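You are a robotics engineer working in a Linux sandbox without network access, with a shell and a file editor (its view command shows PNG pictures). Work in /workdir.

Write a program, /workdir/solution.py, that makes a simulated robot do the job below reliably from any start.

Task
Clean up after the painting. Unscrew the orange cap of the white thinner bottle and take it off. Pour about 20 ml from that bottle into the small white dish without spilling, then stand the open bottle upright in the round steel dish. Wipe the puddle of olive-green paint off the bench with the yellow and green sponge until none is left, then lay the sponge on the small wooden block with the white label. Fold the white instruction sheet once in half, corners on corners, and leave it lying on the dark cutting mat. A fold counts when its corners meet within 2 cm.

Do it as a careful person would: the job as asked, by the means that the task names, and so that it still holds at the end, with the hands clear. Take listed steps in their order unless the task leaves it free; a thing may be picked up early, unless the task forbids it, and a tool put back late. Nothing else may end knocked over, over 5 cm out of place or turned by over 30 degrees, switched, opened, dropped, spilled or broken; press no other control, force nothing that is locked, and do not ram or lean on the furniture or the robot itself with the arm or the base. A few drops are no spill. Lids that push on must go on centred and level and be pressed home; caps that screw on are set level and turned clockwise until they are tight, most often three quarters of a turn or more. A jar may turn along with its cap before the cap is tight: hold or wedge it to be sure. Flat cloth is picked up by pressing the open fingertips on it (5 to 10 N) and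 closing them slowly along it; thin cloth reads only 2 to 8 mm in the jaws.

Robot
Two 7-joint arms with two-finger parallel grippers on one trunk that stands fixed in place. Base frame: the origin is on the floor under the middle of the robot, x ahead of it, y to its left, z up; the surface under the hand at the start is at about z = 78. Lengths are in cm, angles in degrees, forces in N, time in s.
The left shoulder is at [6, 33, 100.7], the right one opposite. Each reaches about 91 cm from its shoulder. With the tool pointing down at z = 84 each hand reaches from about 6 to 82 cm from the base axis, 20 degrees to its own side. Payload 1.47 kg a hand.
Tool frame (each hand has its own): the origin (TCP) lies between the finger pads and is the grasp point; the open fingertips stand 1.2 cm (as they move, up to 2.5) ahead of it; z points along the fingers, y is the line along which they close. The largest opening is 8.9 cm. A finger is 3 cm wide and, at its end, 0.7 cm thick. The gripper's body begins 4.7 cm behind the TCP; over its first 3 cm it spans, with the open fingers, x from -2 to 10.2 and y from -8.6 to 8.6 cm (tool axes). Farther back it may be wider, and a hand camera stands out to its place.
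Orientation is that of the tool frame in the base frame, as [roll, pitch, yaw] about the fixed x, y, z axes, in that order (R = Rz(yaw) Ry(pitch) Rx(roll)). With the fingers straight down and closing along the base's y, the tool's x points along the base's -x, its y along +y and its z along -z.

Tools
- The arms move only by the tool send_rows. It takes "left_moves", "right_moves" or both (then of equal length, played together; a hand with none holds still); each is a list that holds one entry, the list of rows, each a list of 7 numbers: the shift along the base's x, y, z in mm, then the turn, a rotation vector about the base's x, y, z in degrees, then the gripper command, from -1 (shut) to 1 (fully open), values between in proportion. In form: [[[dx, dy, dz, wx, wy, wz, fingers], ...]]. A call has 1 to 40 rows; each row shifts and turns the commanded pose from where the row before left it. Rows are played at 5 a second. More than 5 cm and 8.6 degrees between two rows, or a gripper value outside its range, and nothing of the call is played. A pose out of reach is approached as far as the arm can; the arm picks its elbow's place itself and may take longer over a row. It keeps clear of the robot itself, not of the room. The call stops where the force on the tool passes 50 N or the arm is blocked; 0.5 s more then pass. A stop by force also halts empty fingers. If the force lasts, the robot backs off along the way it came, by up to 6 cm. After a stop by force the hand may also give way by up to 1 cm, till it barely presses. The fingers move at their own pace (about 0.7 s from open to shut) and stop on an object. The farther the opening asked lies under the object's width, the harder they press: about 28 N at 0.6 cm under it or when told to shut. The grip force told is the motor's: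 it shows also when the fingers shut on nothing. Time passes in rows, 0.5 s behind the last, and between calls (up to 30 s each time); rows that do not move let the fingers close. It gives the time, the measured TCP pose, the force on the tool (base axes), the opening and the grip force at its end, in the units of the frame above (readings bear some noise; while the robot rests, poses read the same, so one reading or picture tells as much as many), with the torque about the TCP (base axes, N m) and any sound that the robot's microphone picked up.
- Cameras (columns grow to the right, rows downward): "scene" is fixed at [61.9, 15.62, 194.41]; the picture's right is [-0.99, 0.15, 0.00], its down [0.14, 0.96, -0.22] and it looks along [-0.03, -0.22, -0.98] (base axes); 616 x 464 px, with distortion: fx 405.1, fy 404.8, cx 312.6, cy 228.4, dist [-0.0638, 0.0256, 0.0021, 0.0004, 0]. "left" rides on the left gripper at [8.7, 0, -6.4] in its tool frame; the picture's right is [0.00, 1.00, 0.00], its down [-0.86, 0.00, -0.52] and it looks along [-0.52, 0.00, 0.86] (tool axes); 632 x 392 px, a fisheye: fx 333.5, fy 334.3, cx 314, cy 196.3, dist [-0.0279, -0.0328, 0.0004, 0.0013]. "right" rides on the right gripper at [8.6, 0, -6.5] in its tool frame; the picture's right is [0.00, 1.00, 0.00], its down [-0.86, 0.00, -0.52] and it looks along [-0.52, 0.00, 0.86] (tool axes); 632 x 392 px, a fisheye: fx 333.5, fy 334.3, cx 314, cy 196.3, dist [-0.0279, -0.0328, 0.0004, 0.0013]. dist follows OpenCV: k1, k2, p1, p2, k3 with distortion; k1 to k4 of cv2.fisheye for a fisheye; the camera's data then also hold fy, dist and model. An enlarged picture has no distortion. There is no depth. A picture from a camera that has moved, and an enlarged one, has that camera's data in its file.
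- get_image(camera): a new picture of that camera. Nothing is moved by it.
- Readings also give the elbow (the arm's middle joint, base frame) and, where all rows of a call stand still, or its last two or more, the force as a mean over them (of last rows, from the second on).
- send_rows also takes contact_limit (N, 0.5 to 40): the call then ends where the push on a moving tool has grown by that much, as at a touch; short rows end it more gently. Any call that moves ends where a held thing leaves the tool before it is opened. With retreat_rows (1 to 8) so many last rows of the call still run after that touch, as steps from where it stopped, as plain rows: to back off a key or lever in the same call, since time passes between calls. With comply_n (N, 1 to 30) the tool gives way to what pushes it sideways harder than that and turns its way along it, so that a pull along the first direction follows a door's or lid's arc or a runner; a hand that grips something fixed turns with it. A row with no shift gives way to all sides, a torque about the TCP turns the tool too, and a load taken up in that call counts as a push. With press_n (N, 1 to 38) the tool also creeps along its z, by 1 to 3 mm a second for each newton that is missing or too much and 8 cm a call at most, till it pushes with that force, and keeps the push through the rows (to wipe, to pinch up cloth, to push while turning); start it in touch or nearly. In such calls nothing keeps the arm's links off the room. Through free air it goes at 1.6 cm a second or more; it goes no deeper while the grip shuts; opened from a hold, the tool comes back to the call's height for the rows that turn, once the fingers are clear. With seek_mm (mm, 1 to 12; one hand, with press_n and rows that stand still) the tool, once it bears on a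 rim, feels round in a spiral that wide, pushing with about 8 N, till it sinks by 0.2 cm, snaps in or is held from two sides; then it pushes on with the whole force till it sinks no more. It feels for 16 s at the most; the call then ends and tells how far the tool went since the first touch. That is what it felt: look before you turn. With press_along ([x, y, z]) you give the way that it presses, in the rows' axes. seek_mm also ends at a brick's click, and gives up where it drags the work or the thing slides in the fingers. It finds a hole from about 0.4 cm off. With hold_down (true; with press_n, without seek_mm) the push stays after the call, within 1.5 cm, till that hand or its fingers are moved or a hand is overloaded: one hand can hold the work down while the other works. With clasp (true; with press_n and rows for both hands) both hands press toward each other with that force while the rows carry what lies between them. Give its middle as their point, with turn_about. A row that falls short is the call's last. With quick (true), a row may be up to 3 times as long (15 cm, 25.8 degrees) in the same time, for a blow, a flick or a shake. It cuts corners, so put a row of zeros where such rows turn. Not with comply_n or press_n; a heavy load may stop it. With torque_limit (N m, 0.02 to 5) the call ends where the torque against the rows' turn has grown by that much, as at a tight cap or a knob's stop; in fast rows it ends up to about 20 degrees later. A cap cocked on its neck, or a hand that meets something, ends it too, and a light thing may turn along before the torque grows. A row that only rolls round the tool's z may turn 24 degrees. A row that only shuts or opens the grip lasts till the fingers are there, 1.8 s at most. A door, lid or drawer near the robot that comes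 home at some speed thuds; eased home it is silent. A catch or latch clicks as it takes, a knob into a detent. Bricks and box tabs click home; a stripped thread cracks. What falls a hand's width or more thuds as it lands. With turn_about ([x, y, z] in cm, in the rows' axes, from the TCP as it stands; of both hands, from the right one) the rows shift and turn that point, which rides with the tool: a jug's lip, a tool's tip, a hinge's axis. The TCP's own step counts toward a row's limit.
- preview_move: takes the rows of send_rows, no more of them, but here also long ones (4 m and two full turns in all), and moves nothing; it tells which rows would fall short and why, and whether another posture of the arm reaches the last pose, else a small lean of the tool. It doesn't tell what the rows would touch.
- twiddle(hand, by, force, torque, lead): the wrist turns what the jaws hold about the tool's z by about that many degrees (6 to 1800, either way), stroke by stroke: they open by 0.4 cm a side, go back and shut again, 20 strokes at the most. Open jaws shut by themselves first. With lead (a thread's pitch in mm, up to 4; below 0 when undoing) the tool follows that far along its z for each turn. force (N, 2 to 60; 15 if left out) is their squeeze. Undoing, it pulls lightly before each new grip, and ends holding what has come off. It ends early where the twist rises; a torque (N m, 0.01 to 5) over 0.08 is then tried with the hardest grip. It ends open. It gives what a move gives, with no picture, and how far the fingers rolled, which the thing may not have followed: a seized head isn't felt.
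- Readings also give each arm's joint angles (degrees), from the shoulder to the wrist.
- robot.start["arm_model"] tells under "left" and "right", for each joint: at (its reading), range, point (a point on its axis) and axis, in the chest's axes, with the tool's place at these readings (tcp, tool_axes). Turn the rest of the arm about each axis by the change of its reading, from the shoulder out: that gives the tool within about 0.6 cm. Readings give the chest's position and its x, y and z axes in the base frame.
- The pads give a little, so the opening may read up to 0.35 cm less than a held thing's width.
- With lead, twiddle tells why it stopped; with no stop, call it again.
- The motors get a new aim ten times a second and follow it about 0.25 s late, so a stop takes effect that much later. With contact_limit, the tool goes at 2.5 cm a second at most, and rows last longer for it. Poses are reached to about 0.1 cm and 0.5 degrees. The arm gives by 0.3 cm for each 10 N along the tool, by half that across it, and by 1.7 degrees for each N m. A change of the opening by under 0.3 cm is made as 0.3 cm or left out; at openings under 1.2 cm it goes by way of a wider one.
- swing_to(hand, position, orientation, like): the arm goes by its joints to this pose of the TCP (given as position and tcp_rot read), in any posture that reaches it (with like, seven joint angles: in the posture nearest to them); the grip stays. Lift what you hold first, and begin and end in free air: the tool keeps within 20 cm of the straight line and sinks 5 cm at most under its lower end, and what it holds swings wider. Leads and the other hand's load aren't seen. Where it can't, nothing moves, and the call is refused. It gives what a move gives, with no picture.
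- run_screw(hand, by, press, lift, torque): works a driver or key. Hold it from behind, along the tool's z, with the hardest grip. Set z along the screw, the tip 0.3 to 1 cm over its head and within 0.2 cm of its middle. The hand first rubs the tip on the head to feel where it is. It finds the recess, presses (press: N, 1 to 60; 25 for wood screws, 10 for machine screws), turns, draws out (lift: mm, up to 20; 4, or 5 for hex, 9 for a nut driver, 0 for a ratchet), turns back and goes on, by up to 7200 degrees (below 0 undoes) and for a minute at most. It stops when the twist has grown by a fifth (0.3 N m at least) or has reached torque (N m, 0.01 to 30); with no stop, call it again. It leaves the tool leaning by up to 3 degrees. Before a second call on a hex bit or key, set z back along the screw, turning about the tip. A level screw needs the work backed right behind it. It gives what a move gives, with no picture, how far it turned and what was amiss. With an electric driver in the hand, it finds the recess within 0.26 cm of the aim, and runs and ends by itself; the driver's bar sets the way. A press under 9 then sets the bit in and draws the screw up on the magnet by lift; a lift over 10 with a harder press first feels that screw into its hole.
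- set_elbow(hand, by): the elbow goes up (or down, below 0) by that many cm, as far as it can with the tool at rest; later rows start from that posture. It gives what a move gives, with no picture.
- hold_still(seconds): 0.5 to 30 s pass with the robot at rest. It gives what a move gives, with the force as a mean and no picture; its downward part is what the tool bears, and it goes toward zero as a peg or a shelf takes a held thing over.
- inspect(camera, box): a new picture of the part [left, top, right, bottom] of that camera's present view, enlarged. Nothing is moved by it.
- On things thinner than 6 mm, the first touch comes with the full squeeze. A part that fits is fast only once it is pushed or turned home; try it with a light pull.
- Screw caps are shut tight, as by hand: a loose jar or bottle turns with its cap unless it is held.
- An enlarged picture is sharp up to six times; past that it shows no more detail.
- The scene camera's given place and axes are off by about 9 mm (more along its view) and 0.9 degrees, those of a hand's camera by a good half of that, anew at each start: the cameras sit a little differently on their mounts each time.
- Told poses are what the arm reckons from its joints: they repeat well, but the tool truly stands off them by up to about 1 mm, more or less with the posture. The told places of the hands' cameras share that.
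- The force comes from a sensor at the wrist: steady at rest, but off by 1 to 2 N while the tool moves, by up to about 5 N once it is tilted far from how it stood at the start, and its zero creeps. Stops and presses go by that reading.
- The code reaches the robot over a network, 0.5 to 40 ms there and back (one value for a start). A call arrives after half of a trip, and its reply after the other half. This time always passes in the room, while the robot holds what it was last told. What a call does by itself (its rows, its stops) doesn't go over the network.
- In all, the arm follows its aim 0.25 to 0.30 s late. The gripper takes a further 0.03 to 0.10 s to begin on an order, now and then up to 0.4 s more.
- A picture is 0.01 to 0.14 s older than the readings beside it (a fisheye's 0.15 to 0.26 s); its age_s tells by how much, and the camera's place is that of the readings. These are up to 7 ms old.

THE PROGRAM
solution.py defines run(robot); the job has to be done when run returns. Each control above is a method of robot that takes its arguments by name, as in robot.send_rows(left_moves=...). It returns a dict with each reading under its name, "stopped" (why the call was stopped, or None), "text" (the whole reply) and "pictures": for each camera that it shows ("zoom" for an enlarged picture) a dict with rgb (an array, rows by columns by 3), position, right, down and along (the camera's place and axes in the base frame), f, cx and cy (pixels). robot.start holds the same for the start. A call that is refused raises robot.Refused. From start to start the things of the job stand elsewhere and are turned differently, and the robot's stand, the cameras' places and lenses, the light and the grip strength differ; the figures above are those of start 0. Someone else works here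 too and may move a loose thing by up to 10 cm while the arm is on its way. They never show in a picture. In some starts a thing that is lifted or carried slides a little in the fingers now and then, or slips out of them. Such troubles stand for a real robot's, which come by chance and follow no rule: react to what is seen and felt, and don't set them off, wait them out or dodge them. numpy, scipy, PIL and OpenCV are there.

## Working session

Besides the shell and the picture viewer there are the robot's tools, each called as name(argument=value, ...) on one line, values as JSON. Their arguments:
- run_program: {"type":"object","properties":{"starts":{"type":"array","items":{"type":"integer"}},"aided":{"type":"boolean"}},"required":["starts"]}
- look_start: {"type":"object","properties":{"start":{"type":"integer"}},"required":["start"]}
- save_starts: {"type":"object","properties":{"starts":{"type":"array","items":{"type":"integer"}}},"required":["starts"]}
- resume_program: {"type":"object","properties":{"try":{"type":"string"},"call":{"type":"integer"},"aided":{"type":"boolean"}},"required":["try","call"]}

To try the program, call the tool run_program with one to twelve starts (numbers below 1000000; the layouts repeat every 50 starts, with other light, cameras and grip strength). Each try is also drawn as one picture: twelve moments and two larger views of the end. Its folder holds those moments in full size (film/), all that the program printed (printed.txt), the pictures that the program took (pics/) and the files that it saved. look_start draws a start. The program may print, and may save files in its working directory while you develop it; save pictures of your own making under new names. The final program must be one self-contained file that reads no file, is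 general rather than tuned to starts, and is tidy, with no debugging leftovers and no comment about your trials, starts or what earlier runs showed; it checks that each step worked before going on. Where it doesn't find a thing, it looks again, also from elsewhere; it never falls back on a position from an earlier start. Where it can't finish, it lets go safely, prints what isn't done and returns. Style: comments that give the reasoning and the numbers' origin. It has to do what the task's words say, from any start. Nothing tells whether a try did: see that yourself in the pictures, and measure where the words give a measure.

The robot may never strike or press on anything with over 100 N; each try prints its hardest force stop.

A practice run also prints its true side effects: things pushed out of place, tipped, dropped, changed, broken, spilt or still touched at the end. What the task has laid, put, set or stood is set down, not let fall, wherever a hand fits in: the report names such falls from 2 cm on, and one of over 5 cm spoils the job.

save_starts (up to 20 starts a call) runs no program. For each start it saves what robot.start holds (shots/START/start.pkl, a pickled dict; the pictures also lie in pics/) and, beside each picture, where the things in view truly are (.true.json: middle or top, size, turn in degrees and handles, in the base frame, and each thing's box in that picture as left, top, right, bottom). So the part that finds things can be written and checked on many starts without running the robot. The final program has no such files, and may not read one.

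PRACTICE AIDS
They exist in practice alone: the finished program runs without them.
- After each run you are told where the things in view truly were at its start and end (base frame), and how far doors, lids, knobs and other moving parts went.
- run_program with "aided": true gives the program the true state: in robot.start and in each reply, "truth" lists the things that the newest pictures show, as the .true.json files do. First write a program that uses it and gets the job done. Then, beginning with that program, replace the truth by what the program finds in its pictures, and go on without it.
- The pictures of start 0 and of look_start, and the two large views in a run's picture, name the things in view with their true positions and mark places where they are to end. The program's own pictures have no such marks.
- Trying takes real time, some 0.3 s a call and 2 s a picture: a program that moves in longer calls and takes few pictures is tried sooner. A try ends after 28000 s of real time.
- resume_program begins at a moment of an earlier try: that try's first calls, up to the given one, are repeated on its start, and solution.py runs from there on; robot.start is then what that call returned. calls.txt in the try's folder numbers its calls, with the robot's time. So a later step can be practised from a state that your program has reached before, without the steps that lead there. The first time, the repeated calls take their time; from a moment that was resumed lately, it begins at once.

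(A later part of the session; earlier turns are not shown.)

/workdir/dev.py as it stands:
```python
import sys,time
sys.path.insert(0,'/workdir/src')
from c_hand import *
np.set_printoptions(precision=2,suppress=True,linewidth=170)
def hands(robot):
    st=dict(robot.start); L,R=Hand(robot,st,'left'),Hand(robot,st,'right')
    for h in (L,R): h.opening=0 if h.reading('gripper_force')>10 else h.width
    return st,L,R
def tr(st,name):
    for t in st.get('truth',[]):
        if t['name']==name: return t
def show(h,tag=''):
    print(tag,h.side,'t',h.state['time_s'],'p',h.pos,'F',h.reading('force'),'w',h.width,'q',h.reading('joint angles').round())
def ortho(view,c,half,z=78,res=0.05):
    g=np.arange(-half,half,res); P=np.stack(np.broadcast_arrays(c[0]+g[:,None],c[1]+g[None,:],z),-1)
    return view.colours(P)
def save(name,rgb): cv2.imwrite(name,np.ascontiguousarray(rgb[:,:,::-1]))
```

run_program(starts=[0,5,2,9], aided=true)

```text
start 0: the program ran to its end; ended at 167 s after 104 calls; force stops 0; side effects: sponge was laid on the spill, not wiped over it; picture: runs/025_start0/film.png
truly, at the start (base frame, cm): thinner bottle middle [45.4, -39.7, 83.8], turned -150.0 degrees; white mixing dish middle [49.8, -29.3, 79.1], turned -117.0 degrees; dish top [33.6, 24.0, 79.4], turned -164.0 degrees; sponge middle [44.8, 37.0, 79.6]; wooden display base middle [34.2, -17.6, 78.9], turned -127.0 degrees; instruction sheet middle [70.7, 2.5, 78.3], its own corners [[55.2, 11.8, 78.0], [56.7, -8.9, 78.0], [86.1, -6.8, 78.3], [84.6, 13.9, 78.4]], 100% lying open; cutting mat top [80.3, 3.8, 78.3], turned -90.0 degrees; thinner cap middle [45.4, -39.7, 89.2], turned -150.0 degrees; timer dial middle [62.5, -33.5, 82.8], turned to 0.0 degrees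 (shut 0.0, open 355.0); steel parts dish middle [33.6, 24.0, 80.1], turned -164.0 degrees; kitchen timer middle [62.5, -33.5, 79.7], turned -90.0 degrees; black computer mouse middle [68.0, -21.9, 80.1], turned -87.0 degrees; left mouse button middle [70.3, -20.0, 81.0], turned to -0.0 degrees (shut 0.0, open 2.0); right mouse button middle [70.6, -23.5, 81.0], turned to -0.0 degrees (shut 0.0, open 2.0)
truly, at the end (base frame, cm): thinner bottle middle [45.4, -39.7, 83.8], turned -150.0 degrees; white mixing dish middle [49.8, -29.3, 79.1], turned -117.0 degrees; dish top [33.6, 24.0, 79.4], turned -164.0 degrees; sponge middle [44.8, 37.0, 79.6]; wooden display base middle [34.2, -17.6, 78.9], turned -127.0 degrees; instruction sheet middle [79.2, 2.2, 79.3], its own corners [[86.3, 12.3, 79.6], [86.8, -7.7, 79.1], [86.7, -7.7, 78.3], [85.6, 13.0, 78.4]], 50% lying open; cutting mat top [80.3, 3.8, 78.3], turned -90.0 degrees; thinner cap middle [45.4, -39.7, 89.2], turned -150.0 degrees; steel parts dish middle [33.6, 24.0, 80.1], turned -164.0 degrees; timer dial middle [62.5, -33.5, 82.8], turned to 0.0 degrees (shut 0.0, open 355.0); wooden stirrer middle [60.7, 60.5, 78.1], turned -88.0 degrees; tweezer leg middle [58.7, -65.9, 78.4], turned to -0.0 degrees (shut 0.0, open 6.0); steel tweezers middle [59.3, -66.7, 78.4], turned -90.0 degrees; pencil middle [65.0, -57.5, 78.4], turned -2.0 degrees; kitchen timer middle [62.5, -33.5, 79.7], turned -90.0 degrees; yellow paint brush middle [64.2, 59.0, 78.2], turned -96.0 degrees
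truly, parts that move: timer dial turns from 0 (shut) to 355 (open) degrees: 0 at the start, 0 to 0 on the way, 0 at the end; left mouse button turns from 0 (shut) to 2 (open) degrees: -0 at the start, -0 to -0 on the way, -0 at the end; right mouse button turns from 0 (shut) to 2 (open) degrees: -0 at the start, -0 to -0 on the way, -0 at the end; scroll wheel turns from 0 (shut) to 360 (open) degrees: 0 at the start, 0 to 0 on the way, 0 at the end; tweezer leg turns from 0 (shut) to 6 (open) degrees: -0 at the start, -0 to -0 on the way, -0 at the end
fold sim 167.4 real 531

start 5: the program ran to its end; ended at 163 s after 102 calls; force stops 0; side effects: sponge was laid on the spill, not wiped over it; picture: runs/025_start5/film.png
truly, at the start (base frame, cm): thinner bottle middle [27.8, -22.7, 83.8], turned 92.0 degrees; white mixing dish middle [36.0, -1.1, 79.1], turned 173.0 degrees; dish top [31.8, 30.0, 79.4], turned 130.0 degrees; sponge middle [39.1, 43.1, 79.6]; wooden display base middle [32.7, -37.3, 78.9], turned 39.0 degrees; instruction sheet middle [65.7, 7.5, 78.3], its own corners [[50.2, 16.8, 78.0], [51.7, -3.9, 78.0], [81.1, -1.8, 78.3], [79.6, 18.9, 78.4]], 100% lying open; cutting mat top [75.3, 8.8, 78.3], turned -90.0 degrees; thinner cap middle [27.8, -22.7, 89.2], turned 92.0 degrees; steel parts dish middle [31.8, 30.0, 80.1], turned 130.0 degrees; timer dial middle [57.5, -28.5, 82.8], turned to 0.0 degrees (shut 0.0, open 355.0); kitchen timer middle [57.5, -28.5, 79.7], turned -90.0 degrees; black computer mouse middle [63.0, -16.9, 80.1], turned -87.0 degrees; left mouse button middle [65.3, -15.0, 81.0], turned to -0.0 degrees (shut 0.0, open 2.0); right mouse button middle [65.6, -18.5, 81.0], turned to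 -0.0 degrees (shut 0.0, open 2.0); curved black tubing middle [65.0, 23.9, 78.4]
truly, at the end (base frame, cm): thinner bottle middle [27.8, -22.7, 83.8], turned 92.0 degrees; white mixing dish middle [36.0, -1.1, 79.1], turned 173.0 degrees; dish top [31.8, 30.0, 79.4], turned 130.0 degrees; sponge middle [39.1, 43.1, 79.6]; wooden display base middle [32.7, -37.3, 78.9], turned 39.0 degrees; instruction sheet middle [71.1, 10.0, 78.8], its own corners [[78.6, 20.0, 78.3], [79.5, 1.2, 78.3], [79.1, 1.3, 78.3], [75.6, 21.8, 78.3]], 52% lying open; cutting mat top [75.3, 8.8, 78.3], turned -90.0 degrees; thinner cap middle [27.8, -22.7, 89.2], turned 92.0 degrees; steel parts dish middle [31.8, 30.0, 80.1], turned 130.0 degrees; tweezer leg middle [53.7, -60.9, 78.4], turned to -0.0 degrees (shut 0.0, open 6.0); steel tweezers middle [54.3, -61.7, 78.4], turned -90.0 degrees; pencil middle [60.0, -52.5, 78.4], turned -2.0 degrees; wooden stirrer middle [55.7, 65.5, 78.1], turned -88.0 degrees; timer dial middle [57.5, -28.5, 82.8], turned to 0.0 degrees (shut 0.0, open 355.0); yellow paint brush middle [59.2, 64.1, 78.2], turned -96.0 degrees; kitchen timer middle [57.5, -28.5, 79.7], turned -90.0 degrees
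truly, parts that move: timer dial turns from 0 (shut) to 355 (open) degrees: 0 at the start, 0 to 0 on the way, 0 at the end; left mouse button turns from 0 (shut) to 2 (open) degrees: -0 at the start, -0 to -0 on the way, -0 at the end; right mouse button turns from 0 (shut) to 2 (open) degrees: -0 at the start, -0 to -0 on the way, -0 at the end; scroll wheel turns from 0 (shut) to 360 (open) degrees: 0 at the start, 0 to 0 on the way, 0 at the end; tweezer leg turns from 0 (shut) to 6 (open) degrees: -0 at the start, -0 to -0 on the way, -0 at the end; nipper handle turns from 0 (shut) to 18 (open) degrees: -0 at the start, -0 to -0 on the way, -0 at the end
fold sim 162.8 real 554

start 2: the program ran to its end; ended at 173 s after 86 calls; force stops 0; side effects: thinner tipped; thinner is still touched; sponge was laid on the spill, not wiped over it; picture: runs/025_start2/film.png
truly, at the start (base frame, cm): thinner bottle middle [35.0, -14.1, 83.8], turned 107.0 degrees; white mixing dish middle [31.5, 2.5, 79.1], turned 33.0 degrees; dish top [53.1, 35.6, 79.4], turned 154.0 degrees; sponge middle [40.3, 26.0, 79.6]; wooden display base middle [34.3, -33.2, 78.9], turned -143.0 degrees; instruction sheet middle [70.7, 2.5, 78.3], its own corners [[55.2, 11.8, 78.0], [56.7, -8.9, 78.0], [86.1, -6.8, 78.3], [84.6, 13.9, 78.4]], 100% lying open; cutting mat top [80.3, 3.8, 78.3], turned -90.0 degrees; thinner cap middle [35.0, -14.1, 89.2], turned 107.0 degrees; steel parts dish middle [53.1, 35.6, 80.1], turned 154.0 degrees; timer dial middle [62.5, -33.5, 82.8], turned to 0.0 degrees (shut 0.0, open 355.0); narrow sprue middle [74.8, 25.7, 78.7], turned -90.0 degrees; kitchen timer middle [62.5, -33.5, 79.7], turned -90.0 degrees; black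 computer mouse middle [68.0, -21.9, 80.1], turned -87.0 degrees; left mouse button middle [70.3, -20.0, 81.0], turned to -0.0 degrees (shut 0.0, open 2.0)
truly, at the end (base frame, cm): thinner bottle middle [33.4, -3.4, 84.1], turned -169.0 degrees; white mixing dish middle [31.5, 2.5, 79.1], turned 33.0 degrees; dish top [53.1, 35.6, 79.4], turned 154.0 degrees; sponge middle [40.3, 26.0, 79.6]; wooden display base middle [34.3, -33.2, 78.9], turned -143.0 degrees; instruction sheet middle [70.7, 2.5, 78.3], its own corners [[55.2, 11.8, 78.0], [56.7, -8.9, 78.0], [86.1, -6.8, 78.3], [84.6, 13.9, 78.4]], 100% lying open; cutting mat top [80.3, 3.8, 78.3], turned -90.0 degrees; thinner cap middle [39.9, 44.9, 78.7], turned -69.0 degrees; steel parts dish middle [53.1, 35.6, 80.1], turned 154.0 degrees; black computer mouse middle [68.0, -21.9, 80.1], turned -87.0 degrees; left mouse button middle [70.3, -20.0, 81.0], turned to -0.0 degrees (shut 0.0, open 2.0); wooden stirrer middle [60.7, 60.5, 78.1], turned -88.0 degrees; timer dial middle [62.5, -33.5, 82.8], turned to 0.0 degrees (shut 0.0, open 355.0); kitchen timer middle [62.5, -33.5, 79.7], turned -90.0 degrees; scroll wheel middle [71.2, -21.8, 80.2], turned to 0.0 degrees (shut 0.0, open 360.0); right mouse button middle [70.6, -23.5, 81.0], turned to -0.0 degrees (shut 0.0, open 2.0)
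truly, parts that move: timer dial turns from 0 (shut) to 355 (open) degrees: 0 at the start, 0 to 0 on the way, 0 at the end; left mouse button turns from 0 (shut) to 2 (open) degrees: -0 at the start, -0 to -0 on the way, -0 at the end; right mouse button turns from 0 (shut) to 2 (open) degrees: -0 at the start, -0 to -0 on the way, -0 at the end; scroll wheel turns from 0 (shut) to 360 (open) degrees: 0 at the start, 0 to 0 on the way, 0 at the end; tweezer leg turns from 0 (shut) to 6 (open) degrees: -0 at the start, -0 to -0 on the way, -0 at the end
weigh sim 168.3 real 408

start 9: the program ran to its end; ended at 210 s after 89 calls; force stops 0; side effects: none; picture: runs/025_start9/film.png
truly, at the start (base frame, cm): thinner bottle middle [46.7, -39.6, 83.8], turned -74.0 degrees; white mixing dish middle [47.3, -19.6, 79.1], turned 164.0 degrees; dish top [37.8, 14.2, 79.4], turned -175.0 degrees; sponge middle [25.4, 32.1, 79.6]; wooden display base middle [28.9, -46.2, 78.9], turned -73.0 degrees; instruction sheet middle [65.7, -2.5, 78.3], its own corners [[50.2, 6.8, 78.0], [51.7, -13.9, 78.0], [81.1, -11.8, 78.3], [79.6, 8.9, 78.4]], 100% lying open; cutting mat top [75.3, -1.2, 78.3], turned -90.0 degrees; thinner cap middle [46.7, -39.6, 89.2], turned -74.0 degrees; steel parts dish middle [37.8, 14.2, 80.1], turned -175.0 degrees; timer dial middle [57.5, -38.5, 82.8], turned to 0.0 degrees (shut 0.0, open 355.0); kitchen timer middle [57.5, -38.5, 79.7], turned -90.0 degrees; right mouse button middle [65.6, -28.5, 81.0], turned to -0.0 degrees (shut 0.0, open 2.0); pencil middle [60.0, -62.5, 78.4], turned -2.0 degrees; black computer mouse middle [63.0, -26.9, 80.1], turned -87.0 degrees; left mouse button middle [65.3, -25.0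, 81.0], turned to -0.0 degrees (shut 0.0, open 2.0); curved black tubing middle [65.0, 13.8, 78.4]
truly, at the end (base frame, cm): thinner bottle middle [46.7, -39.6, 83.8], turned -74.0 degrees; white mixing dish middle [47.3, -19.6, 79.1], turned 164.0 degrees; dish top [37.8, 14.2, 79.4], turned -175.0 degrees; sponge middle [28.9, -46.2, 81.3]; wooden display base middle [28.9, -46.2, 78.9], turned -73.0 degrees; instruction sheet middle [65.7, -2.5, 78.3], its own corners [[50.2, 6.8, 78.0], [51.7, -13.9, 78.0], [81.1, -11.8, 78.3], [79.6, 8.9, 78.4]], 100% lying open; cutting mat top [75.3, -1.2, 78.3], turned -90.0 degrees; thinner cap middle [46.7, -39.6, 89.2], turned -74.0 degrees; timer dial middle [57.5, -38.5, 82.8], turned to 0.0 degrees (shut 0.0, open 355.0); wooden stirrer middle [55.7, 55.5, 78.1], turned -88.0 degrees; kitchen timer middle [57.5, -38.5, 79.7], turned -90.0 degrees; yellow paint brush middle [59.2, 54.0, 78.2], turned -96.0 degrees; pencil middle [60.0, -62.5, 78.4], turned -2.0 degrees; tweezer leg middle [53.7, -70.9, 78.4], turned to -0.0 degrees (shut 0.0, open 6.0); steel tweezers middle [54.3, -71.7, 78.4], turned -90.0 degrees; lamp head middle [74.0, 41.8, 117.3], turned to 0.0 degrees (shut -25.0, open 45.0)
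truly, parts that move: timer dial turns from 0 (shut) to 355 (open) degrees: 0 at the start, 0 to 0 on the way, 0 at the end; right mouse button turns from 0 (shut) to 2 (open) degrees: -0 at the start, -0 to -0 on the way, -0 at the end; left mouse button turns from 0 (shut) to 2 (open) degrees: -0 at the start, -0 to -0 on the way, -0 at the end; tweezer leg turns from 0 (shut) to 6 (open) degrees: -0 at the start, -0 to -0 on the way, -0 at the end; lamp head turns from -25 (shut) to 45 (open) degrees: 0 at the start, 0 to 0 on the way, 0 at the end; scroll wheel turns from 0 (shut) to 360 (open) degrees: 0 at the start, 0 to 0 on the way, 0 at the end
lay_sponge sim 210.2 real 591
```

```bash
cd /workdir; ls; ls runs | tail -20; wc -l src/*.py; cat devmain.py; cat solution.py
```

```text
__pycache__
data.py
dev.py
devmain.py
exp_fold14.py
lib.py
montage.py
pics
runs
shots
solution.py
src
start0
tmp
truth.py
v.sh
022_start12
022_start16
022_start19
022_start21
022_start27
022_start33
022_start35
022_start36
022_start5
022_start8
022_start9
023_start19
024_start0
024_start12
024_start19
024_start5
025_start0
025_start2
025_start5
025_start9
   84 src/a_geom.py
   83 src/b_view.py
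  153 src/c_hand.py
   94 src/d_calib.py
  156 src/e_find.py
  106 src/f_room.py
   86 src/g_liquid.py
  471 src/h_job.py
  121 src/i_fold.py
 1354 total
import sys,os,re,pickle,traceback,contextlib
sys.path.insert(0,'/workdir')
from dev import *
from i_fold import *
def weigh(j):
    R=j.right; j.place_of(DISH); j.see_mouth(); R.travel(MEETING,pointing(APPROACH,45),turn=5); j.go_to_dish()
    empty=j.tilt_to(66); j.tilt_to(78,0.2)
    for tilt in (89,93):
        pose,way=j.pouring(tilt); R.move(*pose,turn=4)
        for k in range(9):
            R.call('hold_still',seconds=0.5 if k<4 else 2); f=R.reading('mean force'); t=R.state['time_s']
            v=R.zoom(at(j.room.poses[DISH],DISH.top),4.8); rim=find_rim(v,j.room.poses[DISH])
            j.log.append((tilt,way,v.picture,R.mount,R.tone,j.room.poses[DISH],j.mouth,R.pos,R.rot,t))
            print('W',tilt,t,f,R.reading('moment')*100,round(poured(wall_tint(v,rim,way),empty),1))
    print(poured(j.tilt_to(80,4),empty))
def run(robot,plan):
    start=int(re.search(r'start(\d+)',os.getcwd()).group(1)); t0=time.time(); j=Job(robot); last=''
    with open('log.txt','w',buffering=1) as f, contextlib.redirect_stdout(f):
        try:
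            for name in ['survey']+plan.get(start,plan.get(None)).split():
                if name=='fold': Fold(j).run()
                elif name=='weigh': weigh(j)
                else: getattr(j,name)()
                last=f"{name} sim {j.left.state['time_s']} real {round(time.time()-t0)}"; print(last)
        except Exception as e:
            traceback.print_exc(file=f); last+=' FAILED '+repr(e)
    pickle.dump(j.log,open('log.pkl','wb')); print(last)
import sys; sys.path.insert(0,'/workdir')
import devmain
def run(robot): devmain.run(robot,{2:'uncap put_cap_aside weigh',9:'wipe lay_sponge',0:'fold',5:'fold'})
```

```bash
cd /workdir; cat src/a_geom.py src/b_view.py src/c_hand.py
```

```text
import time
from functools import cached_property

import cv2
import numpy as np
from scipy import ndimage
from scipy.optimize import least_squares, minimize
from scipy.spatial.transform import Rotation

X, Y, Z = np.eye(3)


class Trouble(Exception):
    """A step can't be finished; the text says why."""


class Slipped(Trouble):
    """A carried thing has left the fingers."""


# ------------------------------------------------------------------ geometry

def heading(degrees):
    """The level unit vector with that azimuth."""
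    return np.array([np.cos(np.radians(degrees)), np.sin(np.radians(degrees)), 0.0])


def azimuth(vector):
    return float(np.degrees(np.arctan2(vector[1], vector[0])))


def wrap(degrees, period=360):
    return (degrees + period / 2) % period - period / 2


def at(point, z):
    """The point's x and y at height z."""
    return np.array([point[0], point[1], z], float)


def apart(a, b):
    """The level distance of two points."""
    return float(np.hypot(a[0] - b[0], a[1] - b[1]))


def ramp(value, low, high):
    """0 at `low`, 1 at `high`, and level beyond them."""
    return np.clip((value - low) / (high - low), 0, 1)


def matrix(turn):
    """The matrix of a rotation vector in degrees."""
    return Rotation.from_rotvec(np.radians(turn)).as_matrix()


def turn_of(rot):
    return np.degrees(Rotation.from_matrix(rot).as_rotvec())


def pointing(camera, lean=0.0, toward=None):
    """The tool pointing down with its camera on the side of azimuth `camera`, then leant so
    that the fingers point `lean` degrees off the vertical toward an azimuth (the camera's)."""
    tilt = np.cross(heading(camera if toward is None else toward), Z) * lean
    return matrix(tilt) @ matrix(Z * camera) @ np.diag([1.0, -1.0, -1.0])


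def tilt_and_camera(rot):
    """Undoes `pointing`: the lean as a rotation vector, and the camera's azimuth."""
    axis = np.cross(-Z, rot[:, 2])
    size = np.linalg.norm(axis)
    tilt = axis / max(size, 1e-9) * np.degrees(np.arctan2(size, -rot[2, 2]))
    return tilt, azimuth(matrix(-tilt) @ rot[:, 0])


def tip_ahead(width):
    """How far the fingertips stand ahead of the TCP: they swing forward as they close."""
    return float(np.interp(width, [0, 5, 7, 7.7, 8.36, 8.9], [2.6, 2.35, 1.95, 1.75, 1.52, 1.3]))


def vantage(target, distance, rot):
    """The pose from which a hand's camera sees the target at that distance, 23 degrees off the
    fingers' line: a little above the picture's middle, where the fingers don't hide it."""
    sight = rot @ np.array([-np.sin(np.radians(23)), 0, np.cos(np.radians(23))])
    return target - sight * distance - rot @ np.array([8.7, 0, -6.4]), rot
from a_geom import *


# ------------------------------------------------------------------- cameras

# The bench's wood as log(red/green), log(blue/green) and log(green), for a camera with no cast.
WOOD = np.array([0.33, -0.41, 4.5])


class View:
    """A picture with its camera. `mount` corrects the camera's told place: a shift (cm) and a
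    turn (degrees), both in the camera's own axes. `tone` is how that camera shows the bench."""

    def __init__(self, picture, mount=np.zeros(6), tone=WOOD):
        self.picture, self.tone = picture, tone
        self.rgb = np.ascontiguousarray(picture["rgb"], np.uint8)
        told = np.array([picture["right"], picture["down"], picture["along"]], float).T
        self.position = np.array(picture["position"], float) + told @ mount[:3]
        self.axes = told @ matrix(mount[3:])
        self.f = picture["f"]
        self.scale = np.array([picture["f"], picture.get("fy", picture["f"])])
        self.middle = np.array([picture["cx"], picture["cy"]])
        self.fisheye = picture["dist"] if picture.get("model") == "fisheye" else None

    def bend(self, angle):
        k = self.fisheye
        return angle * (1 + k[0] * angle ** 2 + k[1] * angle ** 4 + k[2] * angle ** 6 + k[3] * angle ** 8)

    def project(self, points):
        """Pixels of base-frame points; far outside the picture where the lens doesn't see them."""
        local = (np.asarray(points, float) - self.position) @ self.axes
        off = np.hypot(local[..., 0], local[..., 1]) + 1e-9
        angle = np.arctan2(off, local[..., 2])
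        seen = angle < 1.1
        angle = np.minimum(angle, 1.1)
        radius = np.where(seen, np.tan(angle) if self.fisheye is None else self.bend(angle), 9.0)
        return local[..., :2] * (radius / off)[..., None] * self.scale + self.middle

    def rays(self, pixels):
        flat = (np.asarray(pixels, float) - self.middle) / self.scale
        radius = np.hypot(flat[..., 0], flat[..., 1]) + 1e-9
        if self.fisheye is None:
            angle = np.arctan(radius)
        else:
            table = np.linspace(0, 1.25, 500)
            angle = np.interp(radius, self.bend(table), table)
        local = np.concatenate([flat * (np.sin(angle) / radius)[..., None], np.cos(angle)[..., None]], -1)
        return local @ self.axes.T

    def on_level(self, pixels, z):
        """Where the pixels' rays meet the level z."""
        rays = self.rays(pixels)
        return self.position + rays * ((z - self.position[2]) / rays[..., 2])[..., None]

    def sample(self, image, points):
        """The image's values at a two-dimensional array of base-frame points."""
        pixels = self.project(points).astype(np.float32)
        return cv2.remap(image, pixels[..., 0], pixels[..., 1], cv2.INTER_LINEAR)

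    def colours(self, points):  #DEV
        return self.sample(self.rgb, points)  #DEV

    @cached_property
    def usable(self):
        """1 where the picture shows the room, 0 in the lens's black corners and on the fingers."""
        dark = (cv2.blur(self.rgb, (5, 5)).max(-1) < 45).astype(np.uint8)
        if self.fisheye is None:
            return np.ones(dark.shape, np.float32)
        _, labels = cv2.connectedComponents(cv2.morphologyEx(dark, cv2.MORPH_OPEN, np.ones((7, 7))))
        rim = np.unique(np.r_[labels[-1], labels[:, 0], labels[:, -1]])
        return 1 - cv2.dilate(np.isin(labels, rim[rim > 0]).astype(np.float32), np.ones((7, 7)))

    @cached_property
    def logs(self):
        red, green, blue = np.moveaxis(np.log(cv2.GaussianBlur(self.rgb.astype(np.float32), (0, 0), 0.8) + 4), -1, 0)
        return np.dstack([red - green, blue - green, green])

    @cached_property
    def tints(self):
        """Redness, warmth and light, free of the camera's cast and gain. Shade and glare move a
        colour along the line from wood to grey; redness is measured across that line."""
        red, blue, light = np.moveaxis((self.logs - self.tone + WOOD).astype(np.float32), -1, 0)
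        return red + 0.55 * blue, red - blue, light - WOOD[2].astype(np.float32)
from a_geom import *
from b_view import *


# --------------------------------------------------------------------- hands

OPEN = 8.9
CLEAR = 98.0  # at this height the fingers pass 4 cm over the bottle, the tallest thing on the bench


class Hand:
    """One arm with its gripper and camera. Both hands share `state`, the newest readings."""

    def __init__(self, robot, state, side):
        self.robot, self.state, self.side = robot, state, side
        self.sign = 1 if side == "left" else -1
        self.shoulder = np.array([6.0, 33.0 * self.sign, 100.7])
        self.opening = OPEN
        self.carrying = False
        self.mount, self.tone = np.zeros(6), WOOD
        self.first_sight = View(state["pictures"][side]), self.pos, self.rot

    def call(self, name, **arguments):
        reply = getattr(self.robot, name)(**arguments)
        self.state.update(reply)
        if self.carrying and "left the" in (reply.get("stopped") or ""):
            self.carrying = False
            raise Slipped("it slipped out of the fingers")
        return reply

    def reading(self, name):
        return np.array(self.state[f"{self.side}_{name}"], float)

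    @property
    def pos(self):
        return self.reading("position")

    @property
    def rot(self):
        return Rotation.from_euler("xyz", self.reading("tcp_rot"), degrees=True).as_matrix()

    @property
    def width(self):
        return float(self.reading("gripper_width"))

    def outward(self, point):
        """The azimuth from the shoulder to the point."""
        return azimuth(np.asarray(point) - self.shoulder)

    def reaches(self, point, limit=67.0):
        """Pointing down, the tool gets 71 cm from the shoulder; the rest is margin."""
        return apart(point, self.shoulder) <= limit

    def send(self, rows, **options):
        """Plays rows of six numbers; returns why they were stopped, or None."""
        jaw = float(np.clip(2 * self.opening / OPEN - 1, -1, 1))
        rows = [[*map(float, row), jaw] for row in rows]
        for first in range(0, len(rows), 40):
            moves = {f"{self.side}_moves": [rows[first:first + 40]]}
            stopped = self.call("send_rows", **moves, **options)["stopped"]
            if stopped:
                print('  STOP', self.side, stopped[15:110])  #DEV
                return stopped
        return None

    def path(self, poses, step=3.5, turn=8.0, **options):
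        """Straight lines through (position, orientation) poses, `step` cm and `turn` degrees a row."""
        pos, rot, rows = self.pos, self.rot, []
        for next_pos, next_rot in poses:
            shift, swing = next_pos - pos, turn_of(next_rot @ rot.T)
            count = int(max(np.linalg.norm(shift) / step, np.linalg.norm(swing) / turn)) + 1
            rows += [[*(10 * shift / count), *(swing / count)]] * count
            pos, rot = next_pos, next_rot
        return self.send(rows, **options)

    def move(self, pos, rot=None, **options):
        return self.path([(pos, self.rot if rot is None else rot)], **options)

    def shift(self, by, **options):
        return self.move(self.pos + by, **options)

    def travel(self, pos, rot, step=3.5, turn=8.0):
        """A straight move that turns the way round that the last joint allows: its stop lies
        where the camera faces the arm's own shoulder, so the camera never passes that side."""
        start = self.pos
        (tilt0, camera0), (tilt1, camera1) = tilt_and_camera(self.rot), tilt_and_camera(rot)
        by_joint = self.outward(start) + self.sign * self.reading("joint angles")[6]
        camera0 = by_joint + wrap(camera0 - by_joint)
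        camera1 = self.outward(pos) + wrap(camera1 - self.outward(pos))
        count = int(max(np.linalg.norm(pos - start) / step,
                        np.hypot(camera1 - camera0, np.linalg.norm(tilt1 - tilt0)) / turn) * 1.03) + 1
        poses = [(start + (pos - start) * part,
                  matrix(tilt0 + (tilt1 - tilt0) * part) @ pointing(camera0 + (camera1 - camera0) * part))
                 for part in np.linspace(0, 1, count + 1)[1:]]
        self.path(poses, step=step, turn=turn)
        self.arrive(pos, rot)

    def arrive(self, pos, rot):
        """Checks that a pose in free air was reached, and makes up a shortfall once."""
        for last in (False, True):
            if np.linalg.norm(self.pos - pos) < 0.5 and np.linalg.norm(turn_of(rot @ self.rot.T)) < 2:
                return
            print('  SHORT', self.side, self.pos - pos, turn_of(rot @ self.rot.T), self.reading("joint angles"))  #DEV
            if last:
                raise Trouble(f"the {self.side} hand can't get to {np.round(pos)}")
            self.move(pos, rot, step=2.0)

    def rise(self, z, **options):
        if self.pos[2] < z - 0.5:
            self.move(at(self.pos, z), **options)

    def grip(self, opening, rows=1, **options):
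        """Drives the jaws to that opening and returns the one they came to."""
        self.opening = opening
        self.send([np.zeros(6)] * rows, **options)
        return self.width

    def hold(self, opening, width):
        """Closes on a thing; true if the jaws then press, and stand within 0.5 cm of its width."""
        self.carrying = abs(self.grip(opening) - width) < 0.5 and self.reading("gripper_force") > 2.5
        print('  hold', self.side, self.width, self.reading("gripper_force"))  #DEV
        return self.carrying

    def release(self, opening):
        self.carrying = False
        self.grip(opening)

    def touch(self, depth, limit=3.0):
        """Sinks by up to `depth`; true if it met something."""
        return self.shift(-Z * depth, step=0.4, contact_limit=limit) is not None

    def picture(self, name, **arguments):
        # A picture is up to 0.26 s old: without a pause it shows the arm still settling.
        time.sleep(0.4)
        pictures = self.call(name, camera=self.side, **arguments)["pictures"]
        return View(pictures.get("zoom") or pictures[self.side], self.mount, self.tone)

    def look(self):
        return self.picture("get_image")

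    def zoom(self, point, radius):
        """An enlarged picture of what lies within `radius` cm of a point."""
        first, first_pos, first_rot = self.first_sight
        point = first_pos + first_rot @ self.rot.T @ (point - self.pos)
        height, width = first.rgb.shape[:2]
        half = min(np.arctan(radius / np.linalg.norm(point - first.position)) * first.f, height / 2)
        u, v = np.clip(first.project(point), half, [width - half, height - half])
        return self.picture("inspect", box=[int(u - half), int(v - half), int(u + half), int(v + half)])

    def park(self):
        """Out to its own side, clear of the other arm's work and high above the bench."""
        self.rise(CLEAR)
        self.travel(np.array([34.0, 50.0 * self.sign, 108.0]), pointing(0))
```

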